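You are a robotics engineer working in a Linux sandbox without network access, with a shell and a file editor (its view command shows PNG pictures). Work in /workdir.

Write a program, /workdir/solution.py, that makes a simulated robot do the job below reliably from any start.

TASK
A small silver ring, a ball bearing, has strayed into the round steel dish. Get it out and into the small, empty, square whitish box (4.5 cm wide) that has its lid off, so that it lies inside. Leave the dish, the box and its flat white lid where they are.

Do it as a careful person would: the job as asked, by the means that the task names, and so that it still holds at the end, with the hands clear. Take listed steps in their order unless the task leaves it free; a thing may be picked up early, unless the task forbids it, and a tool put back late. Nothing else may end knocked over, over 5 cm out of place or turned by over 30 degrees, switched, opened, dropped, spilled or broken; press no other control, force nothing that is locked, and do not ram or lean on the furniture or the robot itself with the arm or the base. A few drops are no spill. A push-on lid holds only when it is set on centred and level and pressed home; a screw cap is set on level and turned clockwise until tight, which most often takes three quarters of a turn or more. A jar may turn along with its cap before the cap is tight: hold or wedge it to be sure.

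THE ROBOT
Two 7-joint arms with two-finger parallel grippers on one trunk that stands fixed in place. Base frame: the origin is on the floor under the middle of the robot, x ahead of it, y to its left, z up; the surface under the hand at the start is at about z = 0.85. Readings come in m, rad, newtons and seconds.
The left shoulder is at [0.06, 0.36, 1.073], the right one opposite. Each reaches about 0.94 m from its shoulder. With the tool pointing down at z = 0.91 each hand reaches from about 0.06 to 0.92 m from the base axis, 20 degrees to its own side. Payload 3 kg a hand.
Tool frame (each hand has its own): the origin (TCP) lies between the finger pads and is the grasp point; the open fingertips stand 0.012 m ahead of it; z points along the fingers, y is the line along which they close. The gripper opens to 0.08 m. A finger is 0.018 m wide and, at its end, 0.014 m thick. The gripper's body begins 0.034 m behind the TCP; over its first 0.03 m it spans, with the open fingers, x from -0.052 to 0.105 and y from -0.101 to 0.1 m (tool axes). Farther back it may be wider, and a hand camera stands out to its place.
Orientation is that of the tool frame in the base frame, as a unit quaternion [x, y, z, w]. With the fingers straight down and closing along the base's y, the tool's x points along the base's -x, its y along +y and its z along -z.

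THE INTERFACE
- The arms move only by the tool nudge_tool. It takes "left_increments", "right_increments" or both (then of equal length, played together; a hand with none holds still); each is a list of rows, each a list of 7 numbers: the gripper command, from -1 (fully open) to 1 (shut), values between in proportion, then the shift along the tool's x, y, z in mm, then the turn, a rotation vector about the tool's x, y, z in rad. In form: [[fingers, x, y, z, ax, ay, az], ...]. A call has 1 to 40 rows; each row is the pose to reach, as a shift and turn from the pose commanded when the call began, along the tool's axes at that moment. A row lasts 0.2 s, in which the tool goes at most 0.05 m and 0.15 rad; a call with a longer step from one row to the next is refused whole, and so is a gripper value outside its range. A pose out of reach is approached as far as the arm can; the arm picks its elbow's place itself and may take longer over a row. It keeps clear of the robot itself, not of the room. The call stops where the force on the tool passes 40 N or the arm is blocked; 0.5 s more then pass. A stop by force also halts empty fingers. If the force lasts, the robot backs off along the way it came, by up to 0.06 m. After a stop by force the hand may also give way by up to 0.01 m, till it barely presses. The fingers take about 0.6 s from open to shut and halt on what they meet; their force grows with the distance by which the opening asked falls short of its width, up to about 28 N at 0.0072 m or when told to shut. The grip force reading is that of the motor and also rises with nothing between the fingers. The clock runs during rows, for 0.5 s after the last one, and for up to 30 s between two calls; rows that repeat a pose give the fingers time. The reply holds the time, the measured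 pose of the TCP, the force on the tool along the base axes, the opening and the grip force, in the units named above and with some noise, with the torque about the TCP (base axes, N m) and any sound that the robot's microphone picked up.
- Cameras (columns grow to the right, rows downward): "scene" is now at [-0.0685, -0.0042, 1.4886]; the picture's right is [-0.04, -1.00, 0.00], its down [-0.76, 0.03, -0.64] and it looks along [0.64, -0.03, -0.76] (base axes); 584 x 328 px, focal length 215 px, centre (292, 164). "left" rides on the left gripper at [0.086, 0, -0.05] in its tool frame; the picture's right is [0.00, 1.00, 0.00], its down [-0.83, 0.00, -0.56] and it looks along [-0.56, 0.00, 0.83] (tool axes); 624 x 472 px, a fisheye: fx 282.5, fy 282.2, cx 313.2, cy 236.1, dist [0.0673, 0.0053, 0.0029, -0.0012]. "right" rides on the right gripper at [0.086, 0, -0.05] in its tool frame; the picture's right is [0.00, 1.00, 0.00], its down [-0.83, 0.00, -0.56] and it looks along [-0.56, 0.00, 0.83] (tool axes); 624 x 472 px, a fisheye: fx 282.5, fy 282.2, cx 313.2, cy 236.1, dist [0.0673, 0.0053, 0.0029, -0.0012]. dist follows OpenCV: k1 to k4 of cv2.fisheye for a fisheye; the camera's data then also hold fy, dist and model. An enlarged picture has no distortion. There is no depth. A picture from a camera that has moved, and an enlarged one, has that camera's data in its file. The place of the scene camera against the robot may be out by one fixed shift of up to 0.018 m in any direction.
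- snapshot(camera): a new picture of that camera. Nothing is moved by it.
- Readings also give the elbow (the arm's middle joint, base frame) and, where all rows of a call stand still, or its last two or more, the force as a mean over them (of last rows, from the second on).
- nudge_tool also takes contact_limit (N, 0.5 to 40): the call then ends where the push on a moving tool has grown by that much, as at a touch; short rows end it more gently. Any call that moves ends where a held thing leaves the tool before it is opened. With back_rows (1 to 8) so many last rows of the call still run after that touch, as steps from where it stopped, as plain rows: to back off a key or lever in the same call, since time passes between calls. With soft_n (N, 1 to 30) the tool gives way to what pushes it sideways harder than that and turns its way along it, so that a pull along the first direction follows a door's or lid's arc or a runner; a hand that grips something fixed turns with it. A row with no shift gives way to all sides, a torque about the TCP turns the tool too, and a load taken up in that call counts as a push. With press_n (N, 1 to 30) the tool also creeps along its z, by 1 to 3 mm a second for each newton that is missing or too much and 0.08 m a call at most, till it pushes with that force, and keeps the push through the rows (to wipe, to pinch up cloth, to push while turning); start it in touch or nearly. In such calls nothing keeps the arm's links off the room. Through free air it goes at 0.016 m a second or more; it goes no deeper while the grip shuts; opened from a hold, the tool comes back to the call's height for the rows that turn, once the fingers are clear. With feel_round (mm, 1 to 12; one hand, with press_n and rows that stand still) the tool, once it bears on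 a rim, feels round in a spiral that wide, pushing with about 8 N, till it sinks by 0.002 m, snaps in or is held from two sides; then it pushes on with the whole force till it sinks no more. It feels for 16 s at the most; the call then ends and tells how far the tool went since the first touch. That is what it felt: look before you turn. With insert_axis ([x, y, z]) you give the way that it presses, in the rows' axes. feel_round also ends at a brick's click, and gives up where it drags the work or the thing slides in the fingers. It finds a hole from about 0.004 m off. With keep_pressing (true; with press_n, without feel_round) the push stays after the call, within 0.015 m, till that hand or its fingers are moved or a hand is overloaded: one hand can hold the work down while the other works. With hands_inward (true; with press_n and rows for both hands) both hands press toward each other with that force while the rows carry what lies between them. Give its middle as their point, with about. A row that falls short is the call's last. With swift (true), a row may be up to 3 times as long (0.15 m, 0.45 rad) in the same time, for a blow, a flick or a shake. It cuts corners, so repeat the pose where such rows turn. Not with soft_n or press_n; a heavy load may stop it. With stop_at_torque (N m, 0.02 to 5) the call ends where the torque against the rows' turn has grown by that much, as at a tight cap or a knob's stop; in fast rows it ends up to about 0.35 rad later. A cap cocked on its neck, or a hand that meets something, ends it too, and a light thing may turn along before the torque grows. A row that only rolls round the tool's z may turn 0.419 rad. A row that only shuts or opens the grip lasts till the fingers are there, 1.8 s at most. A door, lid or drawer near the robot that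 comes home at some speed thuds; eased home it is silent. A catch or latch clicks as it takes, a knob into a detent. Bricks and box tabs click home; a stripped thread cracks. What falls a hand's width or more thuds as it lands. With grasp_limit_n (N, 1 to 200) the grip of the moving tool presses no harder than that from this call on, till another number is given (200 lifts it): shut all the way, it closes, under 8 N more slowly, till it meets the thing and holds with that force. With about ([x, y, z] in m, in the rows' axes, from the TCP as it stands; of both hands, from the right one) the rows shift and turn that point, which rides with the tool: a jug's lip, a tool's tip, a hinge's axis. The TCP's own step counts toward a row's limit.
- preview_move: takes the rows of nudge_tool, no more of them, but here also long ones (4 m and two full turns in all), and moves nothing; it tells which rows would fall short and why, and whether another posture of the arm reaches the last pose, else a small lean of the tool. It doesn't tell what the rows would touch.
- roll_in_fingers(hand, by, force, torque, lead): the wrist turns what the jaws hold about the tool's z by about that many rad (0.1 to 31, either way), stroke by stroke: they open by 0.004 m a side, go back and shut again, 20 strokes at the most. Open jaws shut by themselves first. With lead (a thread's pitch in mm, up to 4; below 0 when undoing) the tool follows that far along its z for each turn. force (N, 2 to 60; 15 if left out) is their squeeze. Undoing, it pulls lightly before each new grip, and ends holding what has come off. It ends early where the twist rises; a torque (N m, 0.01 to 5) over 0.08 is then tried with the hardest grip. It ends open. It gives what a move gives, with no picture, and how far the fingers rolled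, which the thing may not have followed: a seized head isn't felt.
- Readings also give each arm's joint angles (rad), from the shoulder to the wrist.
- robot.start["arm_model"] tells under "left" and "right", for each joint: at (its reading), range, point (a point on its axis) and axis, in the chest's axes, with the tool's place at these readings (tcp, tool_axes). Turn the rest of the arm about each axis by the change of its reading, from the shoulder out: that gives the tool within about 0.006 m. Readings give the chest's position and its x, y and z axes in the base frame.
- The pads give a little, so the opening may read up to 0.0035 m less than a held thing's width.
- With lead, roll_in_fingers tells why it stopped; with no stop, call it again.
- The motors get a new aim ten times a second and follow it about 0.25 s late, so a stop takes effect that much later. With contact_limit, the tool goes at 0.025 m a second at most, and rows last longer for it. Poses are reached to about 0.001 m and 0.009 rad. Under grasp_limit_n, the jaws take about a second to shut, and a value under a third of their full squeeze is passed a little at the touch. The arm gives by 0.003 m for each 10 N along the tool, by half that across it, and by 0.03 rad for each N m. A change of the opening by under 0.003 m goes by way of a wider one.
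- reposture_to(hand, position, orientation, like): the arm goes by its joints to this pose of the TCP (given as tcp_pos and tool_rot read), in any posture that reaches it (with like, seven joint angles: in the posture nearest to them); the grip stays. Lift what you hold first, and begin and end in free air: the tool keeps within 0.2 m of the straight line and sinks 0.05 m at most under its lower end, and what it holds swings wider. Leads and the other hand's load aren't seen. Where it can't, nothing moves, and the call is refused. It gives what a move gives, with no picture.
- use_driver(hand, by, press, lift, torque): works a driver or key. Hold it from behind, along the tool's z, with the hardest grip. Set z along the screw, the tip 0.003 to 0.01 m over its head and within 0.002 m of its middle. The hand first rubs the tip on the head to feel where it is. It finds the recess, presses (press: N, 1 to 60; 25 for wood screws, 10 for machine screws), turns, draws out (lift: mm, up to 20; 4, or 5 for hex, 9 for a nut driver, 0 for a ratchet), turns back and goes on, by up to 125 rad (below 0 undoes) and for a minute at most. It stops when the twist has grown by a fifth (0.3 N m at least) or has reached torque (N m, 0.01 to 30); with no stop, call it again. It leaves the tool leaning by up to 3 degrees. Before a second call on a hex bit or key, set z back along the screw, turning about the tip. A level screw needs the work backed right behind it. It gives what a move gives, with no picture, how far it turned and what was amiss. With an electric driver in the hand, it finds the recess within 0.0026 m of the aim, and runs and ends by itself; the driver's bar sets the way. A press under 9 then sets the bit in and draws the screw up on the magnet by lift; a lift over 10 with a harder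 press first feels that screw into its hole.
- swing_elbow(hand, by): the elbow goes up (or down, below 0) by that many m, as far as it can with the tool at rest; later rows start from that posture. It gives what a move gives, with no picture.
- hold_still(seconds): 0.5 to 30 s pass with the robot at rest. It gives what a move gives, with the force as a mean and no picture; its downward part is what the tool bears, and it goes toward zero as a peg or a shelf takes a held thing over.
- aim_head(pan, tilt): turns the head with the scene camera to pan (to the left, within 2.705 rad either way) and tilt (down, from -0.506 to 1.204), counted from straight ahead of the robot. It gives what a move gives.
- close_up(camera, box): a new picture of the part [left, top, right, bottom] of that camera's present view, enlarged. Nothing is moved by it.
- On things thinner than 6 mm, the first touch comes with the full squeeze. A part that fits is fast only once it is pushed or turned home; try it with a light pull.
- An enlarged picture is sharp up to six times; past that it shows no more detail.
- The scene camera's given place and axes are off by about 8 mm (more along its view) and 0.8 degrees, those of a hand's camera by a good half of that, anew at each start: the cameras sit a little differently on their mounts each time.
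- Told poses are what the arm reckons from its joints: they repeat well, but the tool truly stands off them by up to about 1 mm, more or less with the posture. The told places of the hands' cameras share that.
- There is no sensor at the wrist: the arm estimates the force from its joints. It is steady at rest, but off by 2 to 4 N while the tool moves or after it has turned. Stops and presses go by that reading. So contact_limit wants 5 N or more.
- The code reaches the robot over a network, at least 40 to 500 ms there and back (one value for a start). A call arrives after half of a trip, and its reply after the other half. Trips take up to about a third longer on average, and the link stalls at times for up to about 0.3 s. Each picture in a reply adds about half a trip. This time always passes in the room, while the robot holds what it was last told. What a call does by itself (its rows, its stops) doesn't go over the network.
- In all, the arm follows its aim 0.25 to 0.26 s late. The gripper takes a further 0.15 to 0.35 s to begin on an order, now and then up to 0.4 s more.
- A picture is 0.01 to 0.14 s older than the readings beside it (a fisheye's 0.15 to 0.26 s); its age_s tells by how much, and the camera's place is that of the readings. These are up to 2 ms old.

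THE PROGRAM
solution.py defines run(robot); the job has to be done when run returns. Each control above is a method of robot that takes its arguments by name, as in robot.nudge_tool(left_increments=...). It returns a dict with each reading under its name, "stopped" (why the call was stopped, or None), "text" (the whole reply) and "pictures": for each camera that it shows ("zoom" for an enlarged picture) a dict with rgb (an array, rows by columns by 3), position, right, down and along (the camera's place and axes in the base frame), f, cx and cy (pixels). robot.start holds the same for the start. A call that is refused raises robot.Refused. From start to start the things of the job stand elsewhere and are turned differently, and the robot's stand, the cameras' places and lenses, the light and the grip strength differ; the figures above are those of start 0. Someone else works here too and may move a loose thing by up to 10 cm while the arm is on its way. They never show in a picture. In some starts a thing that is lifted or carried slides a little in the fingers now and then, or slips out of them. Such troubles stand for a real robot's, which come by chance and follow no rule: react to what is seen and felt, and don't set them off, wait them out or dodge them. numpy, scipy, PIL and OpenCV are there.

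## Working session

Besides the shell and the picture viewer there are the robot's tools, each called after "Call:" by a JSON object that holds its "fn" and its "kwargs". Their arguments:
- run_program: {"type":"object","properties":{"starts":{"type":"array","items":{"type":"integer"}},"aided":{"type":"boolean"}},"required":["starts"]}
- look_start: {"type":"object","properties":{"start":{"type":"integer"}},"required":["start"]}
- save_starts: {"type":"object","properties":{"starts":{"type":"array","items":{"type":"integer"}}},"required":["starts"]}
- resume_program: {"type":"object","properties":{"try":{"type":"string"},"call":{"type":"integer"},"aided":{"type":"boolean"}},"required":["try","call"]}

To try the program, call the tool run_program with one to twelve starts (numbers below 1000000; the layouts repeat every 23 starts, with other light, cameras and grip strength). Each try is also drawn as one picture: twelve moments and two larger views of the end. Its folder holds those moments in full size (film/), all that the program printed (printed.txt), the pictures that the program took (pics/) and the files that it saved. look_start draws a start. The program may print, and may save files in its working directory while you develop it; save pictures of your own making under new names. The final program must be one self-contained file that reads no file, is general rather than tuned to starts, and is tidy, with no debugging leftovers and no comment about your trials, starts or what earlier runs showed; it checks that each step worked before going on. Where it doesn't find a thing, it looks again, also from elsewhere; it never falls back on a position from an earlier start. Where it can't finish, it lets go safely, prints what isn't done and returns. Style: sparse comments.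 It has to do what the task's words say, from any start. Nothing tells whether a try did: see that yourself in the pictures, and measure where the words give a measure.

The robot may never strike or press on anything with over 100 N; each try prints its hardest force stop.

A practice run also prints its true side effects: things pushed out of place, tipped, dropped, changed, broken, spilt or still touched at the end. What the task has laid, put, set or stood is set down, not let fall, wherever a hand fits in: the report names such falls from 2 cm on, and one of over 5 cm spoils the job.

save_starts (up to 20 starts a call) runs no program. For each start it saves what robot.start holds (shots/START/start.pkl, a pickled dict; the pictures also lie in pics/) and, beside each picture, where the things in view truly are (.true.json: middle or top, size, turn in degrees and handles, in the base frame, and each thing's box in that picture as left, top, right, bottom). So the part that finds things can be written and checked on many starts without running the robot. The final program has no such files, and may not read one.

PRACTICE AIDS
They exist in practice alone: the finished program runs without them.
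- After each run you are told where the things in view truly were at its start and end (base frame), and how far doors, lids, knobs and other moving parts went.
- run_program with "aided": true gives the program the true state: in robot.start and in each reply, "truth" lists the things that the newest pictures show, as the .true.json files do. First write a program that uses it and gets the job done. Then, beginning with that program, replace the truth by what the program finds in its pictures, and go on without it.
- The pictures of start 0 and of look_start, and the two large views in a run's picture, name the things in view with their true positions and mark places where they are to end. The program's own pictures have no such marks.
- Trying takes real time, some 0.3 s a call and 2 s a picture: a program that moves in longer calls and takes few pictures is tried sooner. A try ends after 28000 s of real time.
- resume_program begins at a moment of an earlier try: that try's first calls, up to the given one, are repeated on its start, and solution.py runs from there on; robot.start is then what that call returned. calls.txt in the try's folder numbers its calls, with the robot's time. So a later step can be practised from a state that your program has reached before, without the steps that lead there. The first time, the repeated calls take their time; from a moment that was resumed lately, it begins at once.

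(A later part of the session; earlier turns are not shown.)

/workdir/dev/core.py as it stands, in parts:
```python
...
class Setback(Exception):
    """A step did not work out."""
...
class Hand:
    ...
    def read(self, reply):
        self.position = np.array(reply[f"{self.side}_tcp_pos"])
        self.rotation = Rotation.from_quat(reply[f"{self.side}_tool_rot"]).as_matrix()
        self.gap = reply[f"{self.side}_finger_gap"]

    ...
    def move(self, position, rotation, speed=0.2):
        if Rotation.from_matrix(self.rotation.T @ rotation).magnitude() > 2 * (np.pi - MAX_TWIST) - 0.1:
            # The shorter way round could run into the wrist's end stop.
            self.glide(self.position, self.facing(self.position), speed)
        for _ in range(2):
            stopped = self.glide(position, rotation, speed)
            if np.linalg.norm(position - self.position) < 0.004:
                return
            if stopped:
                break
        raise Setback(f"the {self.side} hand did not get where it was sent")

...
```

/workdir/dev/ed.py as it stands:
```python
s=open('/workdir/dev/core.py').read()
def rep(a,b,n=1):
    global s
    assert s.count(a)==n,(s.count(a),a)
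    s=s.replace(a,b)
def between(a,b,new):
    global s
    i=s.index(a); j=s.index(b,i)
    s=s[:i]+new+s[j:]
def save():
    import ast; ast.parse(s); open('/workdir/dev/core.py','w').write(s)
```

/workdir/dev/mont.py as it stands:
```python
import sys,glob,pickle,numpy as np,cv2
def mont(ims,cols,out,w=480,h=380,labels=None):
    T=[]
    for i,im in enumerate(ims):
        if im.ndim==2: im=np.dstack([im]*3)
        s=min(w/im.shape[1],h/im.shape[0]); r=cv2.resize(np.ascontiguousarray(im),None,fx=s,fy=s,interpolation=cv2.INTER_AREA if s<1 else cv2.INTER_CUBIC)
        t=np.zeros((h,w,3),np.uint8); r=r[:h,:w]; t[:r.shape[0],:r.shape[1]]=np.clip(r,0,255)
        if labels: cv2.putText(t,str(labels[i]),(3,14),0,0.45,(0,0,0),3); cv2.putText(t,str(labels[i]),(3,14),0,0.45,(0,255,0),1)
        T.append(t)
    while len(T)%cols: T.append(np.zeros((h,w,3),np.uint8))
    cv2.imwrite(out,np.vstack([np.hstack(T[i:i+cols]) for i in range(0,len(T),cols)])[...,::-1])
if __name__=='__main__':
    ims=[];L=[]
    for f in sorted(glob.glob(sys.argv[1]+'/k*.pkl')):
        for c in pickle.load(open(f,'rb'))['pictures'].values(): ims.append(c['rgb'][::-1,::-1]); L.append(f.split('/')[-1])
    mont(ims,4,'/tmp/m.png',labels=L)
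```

```bash
cd /workdir/dev && python - <<'E'
from ed import *
rep('''            if stopped:
                break
        raise Setback(f"the {self.side} hand did not get''','''            if stopped and "left the tool" not in stopped:
                break
        raise Setback(f"the {self.side} hand did not get''')
save()
E
cd /workdir && cp dev/core.py solution.py && (python -m pyflakes solution.py 2>&1 | head); python - <<'E'
import ast,re
s=open('/workdir/solution.py').read()
t=ast.parse(s)
names=set()
for n in ast.walk(t):
    if isinstance(n,(ast.FunctionDef,ast.ClassDef)): names.add(n.name)
    if isinstance(n,ast.Name) and isinstance(n.ctx,ast.Store): names.add(n.id)
    if isinstance(n,ast.Attribute) and isinstance(n.ctx,ast.Store): names.add(n.attr)
print([n for n in names if len(re.findall(r'\b'+n+r'\b',s))<2])
print(max(len(l) for l in s.splitlines()))
E
grep -n "#" solution.py
```

```text
python3.13: No module named pyflakes
[]
127
22:# Hand places as (ahead, outward, height over the bench, inward turn).
320:            # The shorter way round could run into the wrist's end stop.
539:            # Leaning pads hold a thin thing best near their low corner.
551:        # The fingers are wider than the box's mouth, so they stop just over its rim.
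665:            # After a slip the hand runs on for a while, so the bearing lies back along the way.
694:            # From here the fingers hide about half of the rim.
```

Call:
{"fn": "run_program", "kwargs": {"starts": [16,17,18,19,20,21,22], "aided": false}}

```text
start 16: the program ran to its end; ended at 42 s after 35 calls; force stops 0; side effects: none; picture: runs/029_start16/film.png
truly, at the start (base frame, m): ball bearing middle [0.71, 0.12, 0.866], turned -90.0 degrees; bearing box middle [0.655, -0.134, 0.859], turned 97.0 degrees; steel parts dish middle [0.71, 0.12, 0.871], turned -90.0 degrees; bearing box lid middle [0.69, -0.22, 0.851], turned -90.0 degrees; pliers handle middle [0.589, 0.342, 0.858], turned to 0.0 degrees (shut 0.0, open 32.0); pliers middle [0.596, 0.373, 0.857], turned -153.0 degrees; hex driver middle [0.789, 0.317, 0.859], turned 1.0 degrees; body clip middle [0.631, 0.454, 0.914], turned -65.0 degrees; right body post middle [0.636, 0.455, 0.909], turned to -0.0 degrees (shut -90.0, open 90.0); nylon spacer middle [0.823, 0.264, 0.852], turned -86.0 degrees; left body post middle [0.726, 0.459, 0.909], turned to -0.0 degrees (shut -90.0, open 90.0); body clip middle [0.724, 0.463, 0.914], turned -144.0 degrees; right front axle middle [0.572, 0.502, 0.896], turned to -0.0 degrees (shut 0.0, open 360.0); front wheel middle [0.578, 0.503, 0.896], turned -86.0 degrees; transmitter power switch middle [0.907, -0.433, 1.042], slid to 0.0 (shut 0.0, open 0.008); steering wheel middle [0.865, -0.494, 1.002], turned to 0.0 degrees (shut 0.0, open 35.0)
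truly, at the end (base frame, m): ball bearing middle [0.653, -0.134, 0.854], turned -108.0 degrees; bearing box middle [0.655, -0.134, 0.859], turned 97.0 degrees; bearing box lid middle [0.69, -0.22, 0.851], turned -90.0 degrees; pack C connector middle [0.856, -0.061, 0.879], turned to -0.0 degrees (shut 0.0, open 40.0); battery pack middle [0.856, -0.047, 0.869], turned -90.0 degrees; charging lead plug middle [0.865, -0.173, 0.853], turned 0.0 degrees; steel parts dish middle [0.71, 0.12, 0.871], turned -90.0 degrees; pack D connector middle [0.956, -0.061, 0.879], turned to -0.0 degrees (shut 0.0, open 40.0); black charging lead middle [0.926, -0.259, 0.854]; red charging lead middle [0.923, -0.265, 0.853]; battery pack middle [0.956, -0.047, 0.869], turned -90.0 degrees; throttle trigger middle [0.91, -0.441, 0.951], turned to -0.0 degrees (shut 0.0, open 24.0); charger start key middle [1.044, -0.206, 0.9], slid to -0.0 (shut 0.0, open 0.002); steering wheel middle [0.865, -0.494, 1.002], turned to 0.0 degrees (shut 0.0, open 35.0); charger stop key middle [1.044, -0.237, 0.9], slid to -0.0 (shut 0.0, open 0.002); radio transmitter middle [0.91, -0.468, 0.966], turned -90.0 degrees
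truly, parts that move: pliers handle turns from 0 (shut) to 32 (open) degrees: 0 at the start, 0 to 0 on the way, 0 at the end; right body post turns from -90 (shut) to 90 (open) degrees: -0 at the start, -0 to -0 on the way, -0 at the end; left body post turns from -90 (shut) to 90 (open) degrees: -0 at the start, -0 to -0 on the way, -0 at the end; right front axle turns from 0 (shut) to 360 (open) degrees: -0 at the start, -0 to -0 on the way, -0 at the end; transmitter power switch slides from 0 (shut) to 8 (open) mm: 0 at the start, 0 to 0 on the way, 0 at the end; steering wheel turns from 0 (shut) to 35 (open) degrees: 0 at the start, 0 to 0 on the way, 0 at the end; pack D connector turns from 0 (shut) to 40 (open) degrees: -0 at the start, -0 to -0 on the way, -0 at the end; pack C connector turns from 0 (shut) to 40 (open) degrees: -0 at the start, -0 to -0 on the way, -0 at the end
Done: the bearing lies in the box.

start 17: the program ran to its end; ended at 43 s after 33 calls; force stops 0; side effects: none; picture: runs/029_start17/film.png
truly, at the start (base frame, m): ball bearing middle [0.71, 0.12, 0.866], turned -90.0 degrees; bearing box middle [0.688, -0.004, 0.859], turned 37.0 degrees; body clip middle [0.631, 0.454, 0.914], turned -65.0 degrees; pliers handle middle [0.589, 0.342, 0.858], turned to 0.0 degrees (shut 0.0, open 32.0); right body post middle [0.636, 0.455, 0.909], turned to -0.0 degrees (shut -90.0, open 90.0); pliers middle [0.596, 0.373, 0.857], turned -153.0 degrees; right front axle middle [0.572, 0.502, 0.896], turned to -0.0 degrees (shut 0.0, open 360.0); front wheel middle [0.578, 0.503, 0.896], turned -86.0 degrees; body clip middle [0.724, 0.463, 0.914], turned -144.0 degrees; left body post middle [0.726,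 0.459, 0.909], turned to -0.0 degrees (shut -90.0, open 90.0); hex driver middle [0.789, 0.317, 0.859], turned 1.0 degrees; black battery lead middle [0.6, 0.579, 0.909]; red battery lead middle [0.594, 0.579, 0.908]; bearing box lid middle [0.69, -0.22, 0.851], turned -90.0 degrees; steel parts dish middle [0.71, 0.12, 0.871], turned -90.0 degrees; right front battery strap middle [0.599, 0.59, 0.895], turned -90.0 degrees
truly, at the end (base frame, m): ball bearing middle [0.688, -0.003, 0.854], turned -125.0 degrees; bearing box middle [0.688, -0.004, 0.859], turned 37.0 degrees; steel parts dish middle [0.71, 0.12, 0.871], turned -90.0 degrees; pack C connector middle [0.856, -0.061, 0.879], turned to -0.0 degrees (shut 0.0, open 40.0); battery pack middle [0.856, -0.047, 0.869], turned -90.0 degrees; bearing box lid middle [0.69, -0.22, 0.851], turned -90.0 degrees; charging lead plug middle [0.865, -0.173, 0.853], turned 0.0 degrees; pack D connector middle [0.956, -0.061, 0.879], turned to -0.0 degrees (shut 0.0, open 40.0); battery pack middle [0.956, -0.047, 0.869], turned -90.0 degrees; nylon spacer middle [0.823, 0.264, 0.852], turned -86.0 degrees; hex driver middle [0.789, 0.317, 0.859], turned 1.0 degrees; black charging lead middle [0.926, -0.259, 0.854]; pliers handle middle [0.589, 0.342, 0.858], turned to 0.0 degrees (shut 0.0, open 32.0); red charging lead middle [0.923, -0.265, 0.853]; charger mode switch middle [1.044, -0.151, 0.904], slid to 0.0 (shut 0.0, open 0.014); hook and loop roll middle [0.918, 0.304, 0.856], turned -86.0 degrees
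truly, parts that move: pliers handle turns from 0 (shut) to 32 (open) degrees: 0 at the start, 0 to 0 on the way, 0 at the end; right body post turns from -90 (shut) to 90 (open) degrees: -0 at the start, -0 to -0 on the way, -0 at the end; right front axle turns from 0 (shut) to 360 (open) degrees: -0 at the start, -0 to -0 on the way, -0 at the end; left body post turns from -90 (shut) to 90 (open) degrees: -0 at the start, -0 to -0 on the way, -0 at the end; left steering knuckle turns from -14 (shut) to 14 (open) degrees: 0 at the start, 0 to 0 on the way, 0 at the end; pack C connector turns from 0 (shut) to 40 (open) degrees: -0 at the start, -0 to -0 on the way, -0 at the end; pack D connector turns from 0 (shut) to 40 (open) degrees: -0 at the start, -0 to -0 on the way, -0 at the end; charger mode switch slides from 0 (shut) to 14 (open) mm: 0 at the start, 0 to 0 on the way, 0 at the end
Done: the bearing lies in the box.

start 18: the program ran to its end; ended at 52 s after 36 calls; force stops 0; side effects: none; picture: runs/029_start18/film.png
truly, at the start (base frame, m): ball bearing middle [0.71, 0.07, 0.866], turned -90.0 degrees; bearing box middle [0.576, -0.211, 0.859], turned 14.0 degrees; pliers handle middle [0.589, 0.292, 0.858], turned to 0.0 degrees (shut 0.0, open 32.0); pliers middle [0.596, 0.323, 0.857], turned -153.0 degrees; body clip middle [0.631, 0.404, 0.914], turned -65.0 degrees; right body post middle [0.636, 0.405, 0.909], turned to -0.0 degrees (shut -90.0, open 90.0); bearing box lid middle [0.69, -0.27, 0.851], turned -90.0 degrees; steel parts dish middle [0.71, 0.07, 0.871], turned -90.0 degrees; hex driver middle [0.789, 0.267, 0.859], turned 1.0 degrees; front wheel middle [0.578, 0.453, 0.896], turned -86.0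 degrees; left body post middle [0.726, 0.409, 0.909], turned to -0.0 degrees (shut -90.0, open 90.0); black battery lead middle [0.6, 0.529, 0.909]; red battery lead middle [0.594, 0.529, 0.908]; right front battery strap middle [0.599, 0.54, 0.895], turned -90.0 degrees; left steering knuckle middle [0.775, 0.465, 0.896], turned to 0.0 degrees (shut -14.0, open 14.0); front wheel middle [0.781, 0.465, 0.896], turned 94.0 degrees
truly, at the end (base frame, m): ball bearing middle [0.575, -0.212, 0.854], turned -105.0 degrees; bearing box middle [0.576, -0.211, 0.859], turned 14.0 degrees; bearing box lid middle [0.69, -0.27, 0.851], turned -90.0 degrees; body clip middle [0.631, 0.404, 0.914], turned -65.0 degrees; right body post middle [0.636, 0.405, 0.909], turned to -0.0 degrees (shut -90.0, open 90.0); front wheel middle [0.578, 0.453, 0.896], turned -86.0 degrees; pliers middle [0.596, 0.323, 0.857], turned -153.0 degrees; pliers handle middle [0.589, 0.292, 0.858], turned to 0.0 degrees (shut 0.0, open 32.0); red battery lead middle [0.594, 0.529, 0.908]; black battery lead middle [0.6, 0.529, 0.909]; body clip middle [0.724, 0.413, 0.914], turned -144.0 degrees; left body post middle [0.726, 0.409, 0.909], turned to -0.0 degrees (shut -90.0, open 90.0); right front battery strap middle [0.599, 0.54, 0.895], turned -90.0 degrees; pack C connector middle [0.856, -0.111, 0.879], turned to -0.0 degrees (shut 0.0, open 40.0); right battery plug middle [0.594, 0.56, 0.907], turned 3.0 degrees; charging lead plug middle [0.865, -0.223, 0.853], turned 0.0 degrees
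truly, parts that move: pliers handle turns from 0 (shut) to 32 (open) degrees: 0 at the start, 0 to 0 on the way, 0 at the end; right body post turns from -90 (shut) to 90 (open) degrees: -0 at the start, -0 to -0 on the way, -0 at the end; left body post turns from -90 (shut) to 90 (open) degrees: -0 at the start, -0 to -0 on the way, -0 at the end; left steering knuckle turns from -14 (shut) to 14 (open) degrees: 0 at the start, 0 to 0 on the way, 0 at the end; pack A connector turns from 0 (shut) to 40 (open) degrees: -0 at the start, -0 to -0 on the way, -0 at the end; pack C connector turns from 0 (shut) to 40 (open) degrees: -0 at the start, -0 to -0 on the way, -0 at the end
Done: the bearing lies in the box.

start 19: the program ran to its end; ended at 48 s after 46 calls; force stops 0; side effects: none; picture: runs/029_start19/film.png
truly, at the start (base frame, m): ball bearing middle [0.81, 0.12, 0.866], turned -90.0 degrees; bearing box middle [0.676, -0.197, 0.859], turned 173.0 degrees; pliers handle middle [0.689, 0.342, 0.858], turned to 0.0 degrees (shut 0.0, open 32.0); pliers middle [0.696, 0.373, 0.857], turned -153.0 degrees; right body post middle [0.736, 0.455, 0.909], turned to -0.0 degrees (shut -90.0, open 90.0); right front axle middle [0.672, 0.502, 0.896], turned to -0.0 degrees (shut 0.0, open 360.0); front wheel middle [0.678, 0.503, 0.896], turned -86.0 degrees; hex driver middle [0.889, 0.317, 0.859], turned 1.0 degrees; left body post middle [0.826, 0.459, 0.909], turned to -0.0 degrees (shut -90.0, open 90.0); steel parts dish middle [0.81, 0.12, 0.871], turned -90.0 degrees; red battery lead middle [0.694, 0.579, 0.908]; black battery lead middle [0.7, 0.579, 0.909]; bearing box lid middle [0.79, -0.22, 0.851], turned -90.0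 degrees; right front battery strap middle [0.699, 0.59, 0.895], turned -90.0 degrees; right battery plug middle [0.694, 0.61, 0.907], turned 3.0 degrees; left steering knuckle middle [0.875, 0.515, 0.896], turned to 0.0 degrees (shut -14.0, open 14.0)
truly, at the end (base frame, m): ball bearing middle [0.68, -0.198, 0.854], turned -172.0 degrees; bearing box middle [0.676, -0.197, 0.859], turned 173.0 degrees; bearing box lid middle [0.79, -0.22, 0.851], turned -90.0 degrees; steel parts dish middle [0.81, 0.12, 0.871], turned -90.0 degrees; pack C connector middle [0.956, -0.061, 0.879], turned to -0.0 degrees (shut 0.0, open 40.0); charging lead plug middle [0.965, -0.173, 0.853], turned 0.0 degrees; battery pack middle [0.956, -0.047, 0.869], turned -90.0 degrees; red charging lead middle [1.023, -0.265, 0.853]; black charging lead middle [1.026, -0.259, 0.854]
truly, parts that move: pliers handle turns from 0 (shut) to 32 (open) degrees: 0 at the start, 0 to 0 on the way, 0 at the end; right body post turns from -90 (shut) to 90 (open) degrees: -0 at the start, -0 to -0 on the way, -0 at the end; right front axle turns from 0 (shut) to 360 (open) degrees: -0 at the start, -0 to -0 on the way, -0 at the end; left body post turns from -90 (shut) to 90 (open) degrees: -0 at the start, -0 to -0 on the way, -0 at the end; left steering knuckle turns from -14 (shut) to 14 (open) degrees: 0 at the start, 0 to 0 on the way, 0 at the end; pack C connector turns from 0 (shut) to 40 (open) degrees: -0 at the start, -0 to -0 on the way, -0 at the end; pack D connector turns from 0 (shut) to 40 (open) degrees: -0 at the start, -0 to -0 on the way, -0 at the end; throttle trigger turns from 0 (shut) to 24 (open) degrees: -0 at the start, -0 to -0 on the way, -0 at the end
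Setback: the bearing is no longer where it was seen.
Done: the bearing lies in the box.

start 20: the program ran to its end; ended at 44 s after 33 calls; force stops 0; side effects: none; picture: runs/029_start20/film.png
truly, at the start (base frame, m): ball bearing middle [0.76, 0.12, 0.866], turned -90.0 degrees; bearing box middle [0.8, -0.067, 0.859], turned 82.0 degrees; pliers handle middle [0.639, 0.342, 0.858], turned to 0.0 degrees (shut 0.0, open 32.0); pliers middle [0.646, 0.373, 0.857], turned -153.0 degrees; right body post middle [0.686, 0.455, 0.909], turned to -0.0 degrees (shut -90.0, open 90.0); bearing box lid middle [0.74, -0.22, 0.851], turned -90.0 degrees; steel parts dish middle [0.76, 0.12, 0.871], turned -90.0 degrees; front wheel middle [0.628, 0.503, 0.896], turned -86.0 degrees; hex driver middle [0.839, 0.317, 0.859], turned 1.0 degrees
truly, at the end (base frame, m): ball bearing middle [0.801, -0.068, 0.854], turned -102.0 degrees; bearing box middle [0.8, -0.067, 0.859], turned 82.0 degrees; pack C connector middle [0.906, -0.061, 0.879], turned to -0.0 degrees (shut 0.0, open 40.0); battery pack middle [0.906, -0.047, 0.869], turned -90.0 degrees; bearing box lid middle [0.74, -0.22, 0.851], turned -90.0 degrees; charging lead plug middle [0.915, -0.173, 0.853], turned 0.0 degrees; steel parts dish middle [0.76, 0.12, 0.871], turned -90.0 degrees; pack D connector middle [1.006, -0.061, 0.879], turned to -0.0 degrees (shut 0.0, open 40.0); battery pack middle [1.006, -0.047, 0.869], turned -90.0 degrees; pliers middle [0.646, 0.373, 0.857], turned -153.0 degrees; pliers handle middle [0.639, 0.342, 0.858], turned to 0.0 degrees (shut 0.0, open 32.0); right body post middle [0.686, 0.455, 0.909], turned to -0.0 degrees (shut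 -90.0, open 90.0); front wheel middle [0.628, 0.503, 0.896], turned -86.0 degrees; black charging lead middle [0.976, -0.259, 0.854]; red charging lead middle [0.973, -0.265, 0.853]; red battery lead middle [0.644, 0.579, 0.908]
truly, parts that move: pliers handle turns from 0 (shut) to 32 (open) degrees: 0 at the start, 0 to 0 on the way, 0 at the end; right body post turns from -90 (shut) to 90 (open) degrees: -0 at the start, -0 to -0 on the way, -0 at the end; left body post turns from -90 (shut) to 90 (open) degrees: -0 at the start, -0 to -0 on the way, -0 at the end; pack A connector turns from 0 (shut) to 40 (open) degrees: -0 at the start, -0 to -0 on the way, -0 at the end; pack C connector turns from 0 (shut) to 40 (open) degrees: -0 at the start, -0 to -0 on the way, -0 at the end; pack D connector turns from 0 (shut) to 40 (open) degrees: -0 at the start, -0 to -0 on the way, -0 at the end
Done: the bearing lies in the box.

start 21: the program ran to its end; ended at 45 s after 35 calls; force stops 0; side effects: none; picture: runs/029_start21/film.png
truly, at the start (base frame, m): ball bearing middle [0.76, 0.12, 0.866], turned -90.0 degrees; bearing box middle [0.684, -0.153, 0.859], turned -11.0 degrees; bearing box lid middle [0.74, -0.22, 0.851], turned -90.0 degrees; pliers handle middle [0.639, 0.342, 0.858], turned to 0.0 degrees (shut 0.0, open 32.0); steel parts dish middle [0.76, 0.12, 0.871], turned -90.0 degrees; pliers middle [0.646, 0.373, 0.857], turned -153.0 degrees; right body post middle [0.686, 0.455, 0.909], turned to -0.0 degrees (shut -90.0, open 90.0); hex driver middle [0.839, 0.317, 0.859], turned 1.0 degrees; transmitter power switch middle [0.957, -0.433, 1.042], slid to 0.0 (shut 0.0, open 0.008); steering wheel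 middle [0.915, -0.494, 1.002], turned to 0.0 degrees (shut 0.0, open 35.0); front wheel middle [0.628, 0.503, 0.896], turned -86.0 degrees; left body post middle [0.776, 0.459, 0.909], turned to -0.0 degrees (shut -90.0, open 90.0); body clip middle [0.774, 0.463, 0.914], turned -144.0 degrees; steering trim knob middle [0.957, -0.482, 1.043], turned to -0.0 degrees (shut -90.0, open 90.0); charging lead plug middle [0.915, -0.173, 0.853], turned 0.0 degrees; throttle trigger middle [0.96, -0.441, 0.951], turned to -0.0 degrees (shut 0.0, open 24.0)
truly, at the end (base frame, m): ball bearing middle [0.684, -0.151, 0.854], turned -109.0 degrees; bearing box middle [0.684, -0.153, 0.859], turned -11.0 degrees; bearing box lid middle [0.74, -0.22, 0.851], turned -90.0 degrees; pack C connector middle [0.906, -0.061, 0.879], turned to -0.0 degrees (shut 0.0, open 40.0); battery pack middle [0.906, -0.047, 0.869], turned -90.0 degrees; charging lead plug middle [0.915, -0.173, 0.853], turned 0.0 degrees; steel parts dish middle [0.76, 0.12, 0.871], turned -90.0 degrees; red charging lead middle [0.973, -0.265, 0.853]; black charging lead middle [0.976, -0.259, 0.854]; pack D connector middle [1.006, -0.061, 0.879], turned to -0.0 degrees (shut 0.0, open 40.0); battery pack middle [1.006, -0.047, 0.869], turned -90.0 degrees; throttle trigger middle [0.96, -0.441, 0.951], turned to -0.0 degrees (shut 0.0, open 24.0); steering wheel middle [0.915, -0.494, 1.002], turned to 0.0 degrees (shut 0.0, open 35.0)
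truly, parts that move: pliers handle turns from 0 (shut) to 32 (open) degrees: 0 at the start, 0 to 0 on the way, 0 at the end; right body post turns from -90 (shut) to 90 (open) degrees: -0 at the start, -0 to -0 on the way, -0 at the end; transmitter power switch slides from 0 (shut) to 8 (open) mm: 0 at the start, 0 to 0 on the way, 0 at the end; steering wheel turns from 0 (shut) to 35 (open) degrees: 0 at the start, 0 to 0 on the way, 0 at the end; left body post turns from -90 (shut) to 90 (open) degrees: -0 at the start, -0 to -0 on the way, -0 at the end; steering trim knob turns from -90 (shut) to 90 (open) degrees: -0 at the start, -0 to -0 on the way, -0 at the end; throttle trigger turns from 0 (shut) to 24 (open) degrees: -0 at the start, -0 to -0 on the way, -0 at the end; pack C connector turns from 0 (shut) to 40 (open) degrees: -0 at the start, -0 to -0 on the way, -0 at the end
Done: the bearing lies in the box.

start 22: the program ran to its end; ended at 93 s after 78 calls; force stops 0; side effects: none; picture: runs/029_start22/film.png
truly, at the start (base frame, m): ball bearing middle [0.76, 0.17, 0.866], turned -90.0 degrees; bearing box middle [0.795, -0.234, 0.859], turned -136.0 degrees; pliers handle middle [0.639, 0.392, 0.858], turned to 0.0 degrees (shut 0.0, open 32.0); pliers middle [0.646, 0.423, 0.857], turned -153.0 degrees; steel parts dish middle [0.76, 0.17, 0.871], turned -90.0 degrees; right body post middle [0.685, 0.505, 0.909], turned to -0.0 degrees (shut -90.0, open 90.0); hex driver middle [0.839, 0.367, 0.859], turned 1.0 degrees; bearing box lid middle [0.74, -0.17, 0.851], turned -90.0 degrees; front wheel middle [0.628, 0.553, 0.896], turned -86.0 degrees; left body post middle [0.776, 0.509, 0.909], turned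 to -0.0 degrees (shut -90.0, open 90.0); body clip middle [0.774, 0.513, 0.914], turned -144.0 degrees; steering wheel middle [0.916, -0.444, 1.002], turned to 0.0 degrees (shut 0.0, open 35.0); red battery lead middle [0.644, 0.629, 0.908]; black battery lead middle [0.65, 0.629, 0.909]; transmitter power switch middle [0.957, -0.383, 1.042], slid to 0.0 (shut 0.0, open 0.008); right front battery strap middle [0.649, 0.64, 0.895], turned -90.0 degrees
truly, at the end (base frame, m): ball bearing middle [0.796, -0.231, 0.854], turned -70.0 degrees; bearing box middle [0.795, -0.234, 0.859], turned -136.0 degrees; bearing box lid middle [0.74, -0.17, 0.851], turned -90.0 degrees; charging lead plug middle [0.915, -0.123, 0.853], turned 0.0 degrees; red charging lead middle [0.973, -0.215, 0.853]; throttle trigger middle [0.96, -0.391, 0.951], turned to -0.0 degrees (shut 0.0, open 24.0); black charging lead middle [0.976, -0.208, 0.854]; steering wheel middle [0.916, -0.444, 1.002], turned to 0.0 degrees (shut 0.0, open 35.0); radio transmitter middle [0.96, -0.418, 0.966], turned -90.0 degrees; pack C connector middle [0.906, -0.011, 0.879], turned to -0.0 degrees (shut 0.0, open 40.0); battery pack middle [0.906, 0.003, 0.869], turned -90.0 degrees; pliers handle middle [0.639, 0.392, 0.858], turned to 0.0 degrees (shut 0.0, open 32.0); pliers middle [0.646, 0.423, 0.857], turned -153.0 degrees; charger stop key middle [1.094, -0.187, 0.9], slid to -0.0 (shut 0.0, open 0.002); charger start key middle [1.094, -0.156, 0.9], slid to -0.0 (shut 0.0, open 0.002); right body post middle [0.685, 0.505, 0.909], turned to -0.0 degrees (shut -90.0, open 90.0)
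truly, parts that move: pliers handle turns from 0 (shut) to 32 (open) degrees: 0 at the start, 0 to 0 on the way, 0 at the end; right body post turns from -90 (shut) to 90 (open) degrees: -0 at the start, -0 to -0 on the way, -0 at the end; left body post turns from -90 (shut) to 90 (open) degrees: -0 at the start, -0 to -0 on the way, -0 at the end; steering wheel turns from 0 (shut) to 35 (open) degrees: 0 at the start, 0 to 0 on the way, 0 at the end; transmitter power switch slides from 0 (shut) to 8 (open) mm: 0 at the start, 0 to 0 on the way, 0 at the end; pack C connector turns from 0 (shut) to 40 (open) degrees: -0 at the start, -0 to -0 on the way, -0 at the end; left steering knuckle turns from -14 (shut) to 14 (open) degrees: 0 at the start, 0 to 0 on the way, 0 at the end; pack D connector turns from 0 (shut) to 40 (open) degrees: -0 at the start, -0 to -0 on the way, -0 at the end
Setback: the bearing is no longer where it was seen.
Done: the bearing lies in the box.
```

View /workdir/runs/029_start19/film.png

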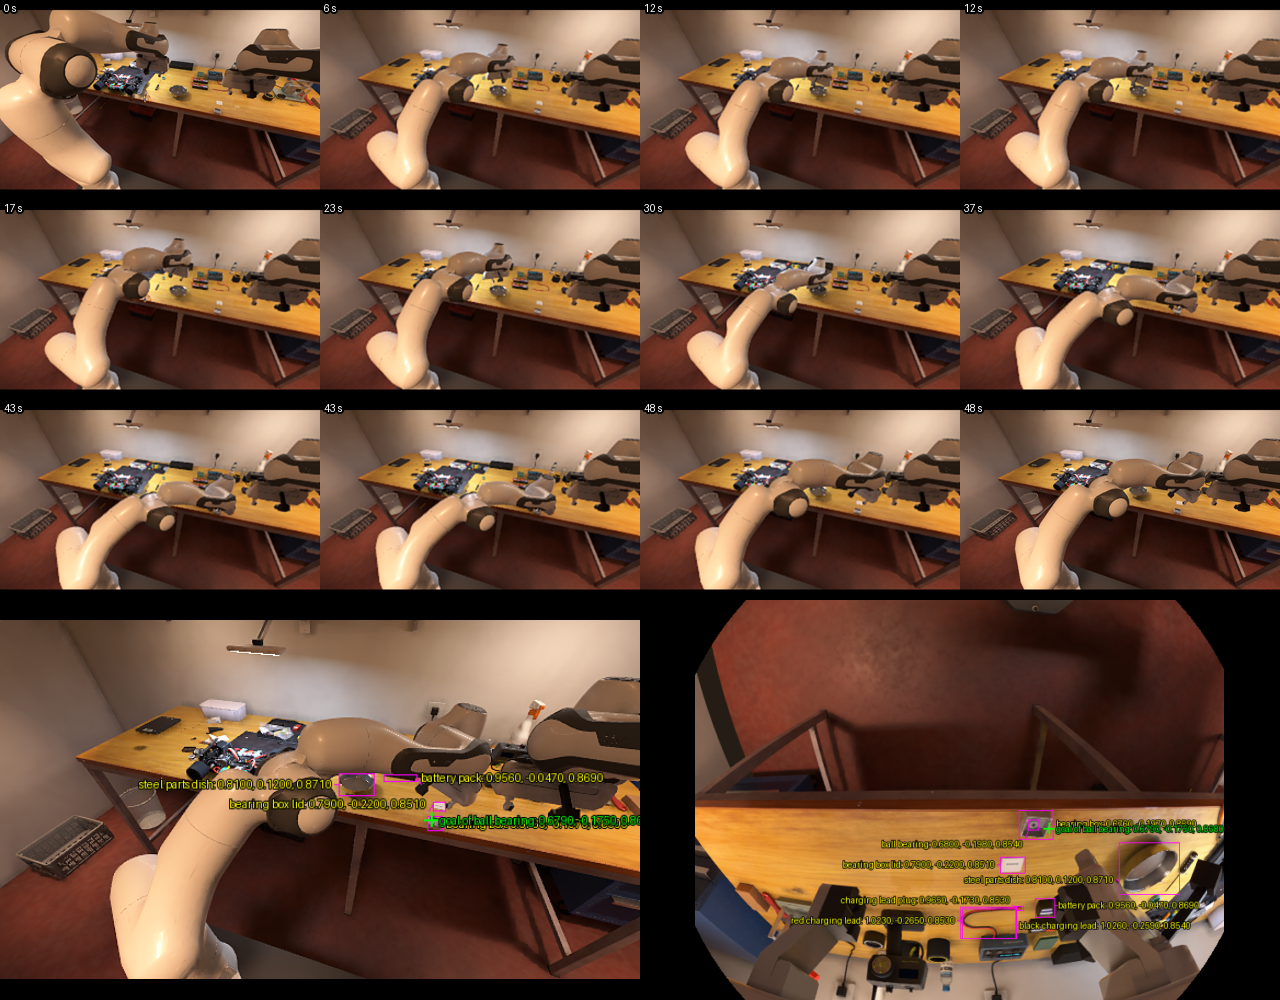

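```bash
cd /workdir && cut -c1-170 runs/029_start19/calls.txt | head -30; ls runs/029_start19/pics | grep png | tr '\n' ' '; echo; cut -c1-140 runs/029_start22/calls.txt | head -80; ls runs/029_start22/pics | grep png | tr '\n' ' '; cat dev/pics.py
```

```text
1 0.1 s snapshot
2 0.4 s close_up
3 0.7 s close_up
4 1.0 s close_up
5 1.3 s close_up
6 1.6 s snapshot
7 1.7 s snapshot
8 3.5 s nudge_tool
9 5.9 s nudge_tool
10 6.0 s close_up
11 6.2 s snapshot
12 9.6 s nudge_tool
13 9.7 s close_up
14 12.0 s nudge_tool
15 12.1 s close_up
16 14.2 s nudge_tool
17 15.4 s nudge_tool
18 15.4 s close_up
19 17.3 s nudge_tool
20 17.3 s close_up
21 17.7 s snapshot
22 17.8 s snapshot
23 17.9 s snapshot
24 20.3 s nudge_tool
25 20.3 s close_up
26 20.6 s snapshot
27 22.7 s nudge_tool
28 24.2 s nudge_tool
29 24.2 s close_up
30 27.1 s nudge_tool
000_left.png 000_right.png 000_scene.png 001_left.png 002_zoom.png 003_zoom.png 004_zoom.png 005_zoom.png 006_left.png 007_right.png 011_zoom.png 012_left.png 014_zoom.png 017_zoom.png 020_zoom.png 023_zoom.png 024_left.png 025_left.png 026_right.png 028_zoom.png 029_left.png 033_zoom.png 041_zoom.png 043_zoom.png 047_zoom.png 051_zoom.png 052_left.png 054_zoom.png 
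1 0.1 s snapshot
2 0.4 s close_up
3 0.8 s close_up
4 1.1 s close_up
5 1.5 s close_up
6 1.9 s close_up
7 2.2 s close_up
8 2.6 s close_up
9 2.9 s close_up
10 3.2 s close_up
11 3.7 s snapshot
12 3.8 s snapshot
13 5.2 s nudge_tool
14 7.6 s nudge_tool
15 7.7 s close_up
16 7.9 s snapshot
17 11.3 s nudge_tool
18 11.4 s close_up
19 13.8 s nudge_tool
20 13.8 s close_up
21 16.1 s nudge_tool
22 17.2 s nudge_tool
23 17.3 s close_up
24 20.1 s nudge_tool
25 23.2 s nudge_tool
26 24.9 s nudge_tool
27 26.9 s nudge_tool
28 29.6 s nudge_tool
29 32.9 s nudge_tool
30 35.6 s nudge_tool
31 37.3 s nudge_tool
32 39.1 s nudge_tool
33 40.7 s nudge_tool
34 40.8 s close_up
35 41.0 s snapshot
36 41.2 s close_up
37 41.4 s snapshot
38 41.5 s snapshot
39 45.2 s nudge_tool
40 48.2 s nudge_tool
41 48.3 s close_up
42 48.5 s snapshot
43 51.9 s nudge_tool
44 52.0 s close_up
45 54.4 s nudge_tool
46 54.4 s close_up
47 56.2 s nudge_tool
48 56.2 s close_up
49 56.5 s close_up
50 56.8 s snapshot
51 56.9 s close_up
52 57.1 s snapshot
53 57.2 s snapshot
54 59.7 s nudge_tool
55 59.8 s close_up
56 60.0 s snapshot
57 63.5 s nudge_tool
58 63.5 s close_up
59 65.9 s nudge_tool
60 65.9 s close_up
61 68.4 s nudge_tool
62 70.8 s nudge_tool
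63 70.9 s close_up
64 74.5 s nudge_tool
65 77.3 s nudge_tool
66 78.9 s nudge_tool
67 80.9 s nudge_tool
68 83.3 s nudge_tool
69 83.3 s close_up
70 85.7 s nudge_tool
71 87.5 s nudge_tool
72 87.6 s close_up
73 89.2 s nudge_tool
74 90.8 s nudge_tool
75 92.4 s nudge_tool
76 92.5 s close_up
77 92.8 s snapshot
78 93.0 s close_up
000_left.png 000_right.png 000_scene.png 001_left.png 002_zoom.png 003_zoom.png 004_zoom.png 005_zoom.png 006_zoom.png 007_zoom.png 008_zoom.png 009_zoom.png 010_zoom.png 011_left.png 012_right.png 016_zoom.png 017_left.png 020_zoom.png 022_zoom.png 026_zoom.png 041_zoom.png 042_left.png 043_zoom.png 044_left.png 045_right.png 049_zoom.png 050_right.png 052_zoom.png 055_zoom.png 057_zoom.png 058_zoom.png 059_right.png 060_zoom.png 061_left.png 062_right.png 065_zoom.png 066_right.png 068_zoom.png 071_zoom.png 074_zoom.png 082_zoom.png 086_zoom.png 090_zoom.png 091_right.png 093_zoom.png import sys,glob,cv2
from mont import mont
F=sorted(glob.glob(sys.argv[1]+'/pics/*.png'))[int(sys.argv[2]):int(sys.argv[3]) or None]
mont([cv2.imread(f)[::-1,::-1,::-1] for f in F],6,'/tmp/m.png',w=260,h=260,labels=[f.split('/')[-1] for f in F])
```

```bash
cd /workdir/dev && python - <<'E'
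import cv2
from mont import mont
F=['../runs/029_start19/pics/%s.png'%n for n in '011_zoom 014_zoom 017_zoom 020_zoom 023_zoom 033_zoom'.split()]+['../runs/029_start22/pics/%s.png'%n for n in '049_zoom 052_zoom 055_zoom 057_zoom 058_zoom 065_zoom 068_zoom 071_zoom 074_zoom 082_zoom 086_zoom 093_zoom'.split()]
mont([cv2.imread(f)[::-1,::-1,::-1] for f in F],6,'/tmp/m.png',w=260,h=260,labels=[f.split('/')[-3][4:]+' '+f.split('/')[-1][:3] for f in F])
E
```

```text
(no output)
```

View /tmp/m.png

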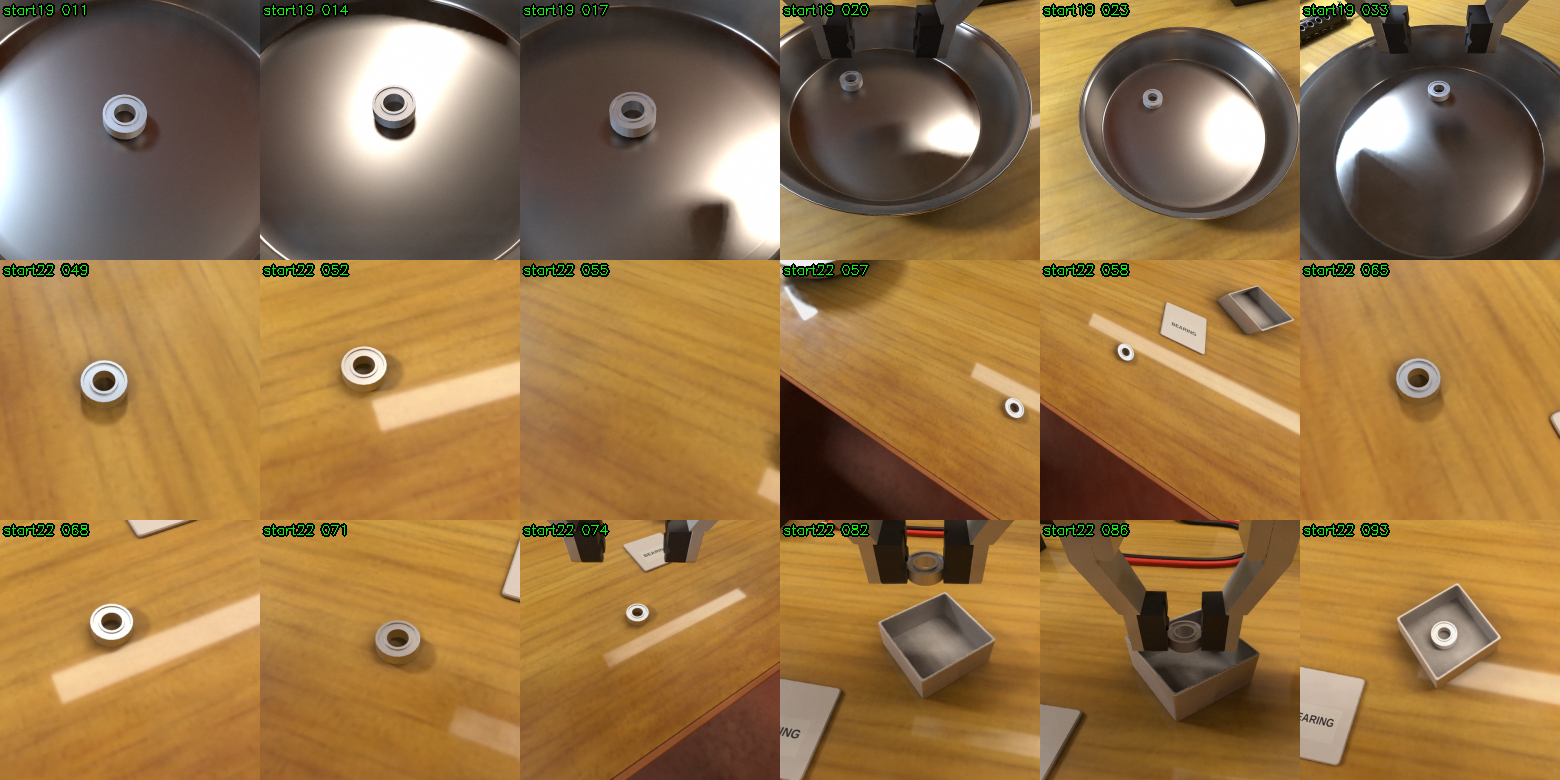

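Call:
{"fn": "run_program", "kwargs": {"starts": [1012,1013,1014,1015,1016,1017,1018,1019,1020,1021,1022,1023], "aided": false}}

```text
start 1012: the program ran to its end; ended at 64 s after 47 calls; force stops 0; side effects: none; picture: runs/030_start1012/film.png
truly, at the start (base frame, m): ball bearing middle [0.71, 0.12, 0.866], turned -90.0 degrees; bearing box middle [0.668, -0.101, 0.859], turned -156.0 degrees; pliers handle middle [0.589, 0.342, 0.858], turned to 0.0 degrees (shut 0.0, open 32.0); hex driver middle [0.789, 0.317, 0.859], turned 1.0 degrees; body clip middle [0.631, 0.454, 0.914], turned -65.0 degrees; pliers middle [0.596, 0.373, 0.857], turned -153.0 degrees; steel parts dish middle [0.71, 0.12, 0.871], turned -90.0 degrees; right body post middle [0.636, 0.455, 0.909], turned to -0.0 degrees (shut -90.0, open 90.0); left body post middle [0.726, 0.459, 0.909], turned to -0.0 degrees (shut -90.0, open 90.0); body clip middle [0.724, 0.463, 0.914], turned -144.0 degrees; bearing box lid middle [0.69, -0.22, 0.851], turned -90.0 degrees; front wheel middle [0.578, 0.503, 0.896], turned -86.0 degrees; transmitter power switch middle [0.907, -0.433, 1.042], slid to 0.0 (shut 0.0, open 0.008); steering trim knob middle [0.907, -0.482, 1.043], turned to -0.0 degrees (shut -90.0, open 90.0); left steering knuckle middle [0.775, 0.515, 0.896], turned to 0.0 degrees (shut -14.0, open 14.0); front wheel middle [0.781, 0.515, 0.896], turned 94.0 degrees
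truly, at the end (base frame, m): ball bearing middle [0.667, -0.101, 0.854], turned -102.0 degrees; bearing box middle [0.668, -0.101, 0.859], turned -156.0 degrees; bearing box lid middle [0.69, -0.22, 0.851], turned -90.0 degrees; pack C connector middle [0.856, -0.061, 0.879], turned to -0.0 degrees (shut 0.0, open 40.0); battery pack middle [0.856, -0.047, 0.869], turned -90.0 degrees; charging lead plug middle [0.865, -0.173, 0.853], turned 0.0 degrees; steel parts dish middle [0.71, 0.12, 0.871], turned -90.0 degrees; pack D connector middle [0.956, -0.061, 0.879], turned to -0.0 degrees (shut 0.0, open 40.0); battery pack middle [0.956, -0.047, 0.869], turned -90.0 degrees; black charging lead middle [0.926, -0.259, 0.854]; red charging lead middle [0.923, -0.265, 0.853]; charger mode switch middle [1.044, -0.151, 0.904], slid to 0.0 (shut 0.0, open 0.014); charger start key middle [1.044, -0.206, 0.9], slid to -0.0 (shut 0.0, open 0.002); transmitter power switch middle [0.907, -0.433, 1.042], slid to 0.0 (shut 0.0, open 0.008); charger stop key middle [1.044, -0.237, 0.9], slid to -0.0 (shut 0.0, open 0.002); steering wheel middle [0.865, -0.494, 1.002], turned to 0.0 degrees (shut 0.0, open 35.0)
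truly, parts that move: pliers handle turns from 0 (shut) to 32 (open) degrees: 0 at the start, 0 to 0 on the way, 0 at the end; right body post turns from -90 (shut) to 90 (open) degrees: -0 at the start, -0 to -0 on the way, -0 at the end; left body post turns from -90 (shut) to 90 (open) degrees: -0 at the start, -0 to -0 on the way, -0 at the end; transmitter power switch slides from 0 (shut) to 8 (open) mm: 0 at the start, 0 to 0 on the way, 0 at the end; steering trim knob turns from -90 (shut) to 90 (open) degrees: -0 at the start, -0 to -0 on the way, -0 at the end; left steering knuckle turns from -14 (shut) to 14 (open) degrees: 0 at the start, 0 to 0 on the way, 0 at the end; pack C connector turns from 0 (shut) to 40 (open) degrees: -0 at the start, -0 to -0 on the way, -0 at the end; pack D connector turns from 0 (shut) to 40 (open) degrees: -0 at the start, -0 to -0 on the way, -0 at the end
Setback: the views of the bearing disagree.
Done: the bearing lies in the box.

start 1013: the program ran to its end; ended at 103 s after 76 calls; force stops 1, the hardest at 40 N; side effects: none; picture: runs/030_start1013/film.png
truly, at the start (base frame, m): ball bearing middle [0.76, 0.17, 0.866], turned -90.0 degrees; bearing box middle [0.691, -0.182, 0.859], turned -175.0 degrees; bearing box lid middle [0.74, -0.17, 0.851], turned -90.0 degrees; pliers handle middle [0.639, 0.392, 0.858], turned to 0.0 degrees (shut 0.0, open 32.0); pliers middle [0.646, 0.423, 0.857], turned -153.0 degrees; steel parts dish middle [0.76, 0.17, 0.871], turned -90.0 degrees; steering wheel middle [0.915, -0.444, 1.002], turned to 0.0 degrees (shut 0.0, open 35.0); transmitter power switch middle [0.957, -0.383, 1.042], slid to 0.0 (shut 0.0, open 0.008); right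 body post middle [0.686, 0.505, 0.909], turned to -0.0 degrees (shut -90.0, open 90.0); steering trim knob middle [0.957, -0.432, 1.043], turned to -0.0 degrees (shut -90.0, open 90.0); throttle trigger middle [0.96, -0.391, 0.951], turned to -0.0 degrees (shut 0.0, open 24.0); hex driver middle [0.839, 0.367, 0.859], turned 1.0 degrees; charging lead plug middle [0.915, -0.123, 0.853], turned 0.0 degrees; radio transmitter middle [0.96, -0.418, 0.966], turned -90.0 degrees; front wheel middle [0.628, 0.553, 0.896], turned -86.0 degrees
truly, at the end (base frame, m): ball bearing middle [0.694, -0.183, 0.854], turned -158.0 degrees; bearing box middle [0.691, -0.182, 0.859], turned -175.0 degrees; bearing box lid middle [0.74, -0.17, 0.851], turned -90.0 degrees; charging lead plug middle [0.915, -0.123, 0.853], turned 0.0 degrees; pliers handle middle [0.639, 0.392, 0.858], turned to 0.0 degrees (shut 0.0, open 32.0); pack C connector middle [0.906, -0.011, 0.879], turned to -0.0 degrees (shut 0.0, open 40.0); pliers middle [0.646, 0.423, 0.857], turned -153.0 degrees; battery pack middle [0.906, 0.003, 0.869], turned -90.0 degrees; red charging lead middle [0.973, -0.215, 0.853]; black charging lead middle [0.976, -0.209, 0.854]; front wheel middle [0.628, 0.553, 0.896], turned -86.0 degrees; steering wheel middle [0.915, -0.444, 1.002], turned to 0.0 degrees (shut 0.0, open 35.0); throttle trigger middle [0.96, -0.391, 0.951], turned to -0.0 degrees (shut 0.0, open 24.0); radio transmitter middle [0.96, -0.418, 0.966], turned -90.0 degrees; pack D connector middle [1.006, -0.011, 0.879], turned to -0.0 degrees (shut 0.0, open 40.0); steel parts dish middle [0.76, 0.169, 0.871], turned -90.0 degrees
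truly, parts that move: pliers handle turns from 0 (shut) to 32 (open) degrees: 0 at the start, 0 to 0 on the way, 0 at the end; steering wheel turns from 0 (shut) to 35 (open) degrees: 0 at the start, 0 to 0 on the way, 0 at the end; transmitter power switch slides from 0 (shut) to 8 (open) mm: 0 at the start, 0 to 0 on the way, 0 at the end; right body post turns from -90 (shut) to 90 (open) degrees: -0 at the start, -0 to -0 on the way, -0 at the end; steering trim knob turns from -90 (shut) to 90 (open) degrees: -0 at the start, -0 to -0 on the way, -0 at the end; throttle trigger turns from 0 (shut) to 24 (open) degrees: -0 at the start, -0 to -0 on the way, -0 at the end; pack D connector turns from 0 (shut) to 40 (open) degrees: -0 at the start, -0 to -0 on the way, -0 at the end; left body post turns from -90 (shut) to 90 (open) degrees: -0 at the start, -0 to -0 on the way, -0 at the end
Setback: the fingers missed the bearing.
Setback: the bearing slipped out of the fingers.
Done: the bearing lies in the box.

start 1014: the program ran to its end; ended at 44 s after 39 calls; force stops 0; side effects: none; picture: runs/030_start1014/film.png
truly, at the start (base frame, m): ball bearing middle [0.76, 0.12, 0.866], turned -90.0 degrees; bearing box middle [0.64, 0.05, 0.859], turned -26.0 degrees; bearing box lid middle [0.74, -0.22, 0.851], turned -90.0 degrees; pliers middle [0.646, 0.373, 0.857], turned -153.0 degrees; pliers handle middle [0.639, 0.342, 0.858], turned to 0.0 degrees (shut 0.0, open 32.0); body clip middle [0.681, 0.454, 0.914], turned -65.0 degrees; right body post middle [0.686, 0.455, 0.909], turned to -0.0 degrees (shut -90.0, open 90.0); front wheel middle [0.628, 0.503, 0.896], turned -86.0 degrees; charging lead plug middle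 [0.915, -0.173, 0.853], turned 0.0 degrees; transmitter power switch middle [0.957, -0.433, 1.042], slid to 0.0 (shut 0.0, open 0.008); pack C connector middle [0.906, -0.061, 0.879], turned to -0.0 degrees (shut 0.0, open 40.0); red battery lead middle [0.644, 0.579, 0.908]; black battery lead middle [0.65, 0.579, 0.909]
truly, at the end (base frame, m): ball bearing middle [0.64, 0.05, 0.854], turned -92.0 degrees; bearing box middle [0.64, 0.05, 0.859], turned -26.0 degrees; steel parts dish middle [0.76, 0.119, 0.871], turned -90.0 degrees; pack C connector middle [0.906, -0.061, 0.879], turned to -0.0 degrees (shut 0.0, open 40.0); battery pack middle [0.906, -0.047, 0.869], turned -90.0 degrees; bearing box lid middle [0.74, -0.22, 0.851], turned -90.0 degrees; pliers handle middle [0.639, 0.342, 0.858], turned to 0.0 degrees (shut 0.0, open 32.0); hex driver middle [0.839, 0.317, 0.859], turned 1.0 degrees; nylon spacer middle [0.873, 0.264, 0.852], turned -86.0 degrees; pliers middle [0.646, 0.373, 0.857], turned -153.0 degrees; charging lead plug middle [0.915, -0.173, 0.853], turned 0.0 degrees; pack D connector middle [1.006, -0.061, 0.879], turned to -0.0 degrees (shut 0.0, open 40.0); battery pack middle [1.006, -0.047, 0.869], turned -90.0 degrees; body clip middle [0.681, 0.454, 0.914], turned -65.0 degrees; right body post middle [0.686, 0.455, 0.909], turned to -0.0 degrees (shut -90.0, open 90.0); hook and loop roll middle [0.968, 0.304, 0.856], turned -86.0 degrees
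truly, parts that move: pliers handle turns from 0 (shut) to 32 (open) degrees: 0 at the start, 0 to 0 on the way, 0 at the end; right body post turns from -90 (shut) to 90 (open) degrees: -0 at the start, -0 to -0 on the way, -0 at the end; transmitter power switch slides from 0 (shut) to 8 (open) mm: 0 at the start, 0 to 0 on the way, 0 at the end; pack C connector turns from 0 (shut) to 40 (open) degrees: -0 at the start, -0 to -0 on the way, -0 at the end; pack D connector turns from 0 (shut) to 40 (open) degrees: -0 at the start, -0 to -0 on the way, -0 at the end; left body post turns from -90 (shut) to 90 (open) degrees: -0 at the start, -0 to -0 on the way, -0 at the end
Done: the bearing lies in the box.

start 1015: the program ran to its end; ended at 41 s after 35 calls; force stops 0; side effects: none; picture: runs/030_start1015/film.png
truly, at the start (base frame, m): ball bearing middle [0.76, 0.12, 0.866], turned -90.0 degrees; bearing box middle [0.769, -0.093, 0.859], turned 14.0 degrees; pliers handle middle [0.639, 0.342, 0.858], turned to 0.0 degrees (shut 0.0, open 32.0); pliers middle [0.646, 0.373, 0.857], turned -153.0 degrees; body clip middle [0.681, 0.454, 0.914], turned -65.0 degrees; right body post middle [0.686, 0.455, 0.909], turned to -0.0 degrees (shut -90.0, open 90.0); bearing box lid middle [0.74, -0.22, 0.851], turned -90.0 degrees; hex driver middle [0.839, 0.317, 0.859], turned 1.0 degrees; right front axle middle [0.622, 0.502, 0.896], turned to -0.0 degrees (shut 0.0, open 360.0); front wheel middle [0.628, 0.503, 0.896], turned -86.0 degrees; body clip middle [0.774, 0.463, 0.914], turned -144.0 degrees; left body post middle [0.776, 0.459, 0.909], turned to -0.0 degrees (shut -90.0, open 90.0); steel parts dish middle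 [0.76, 0.12, 0.871], turned -90.0 degrees; nylon spacer middle [0.873, 0.264, 0.852], turned -86.0 degrees; black battery lead middle [0.65, 0.579, 0.909]; red battery lead middle [0.644, 0.579, 0.908]
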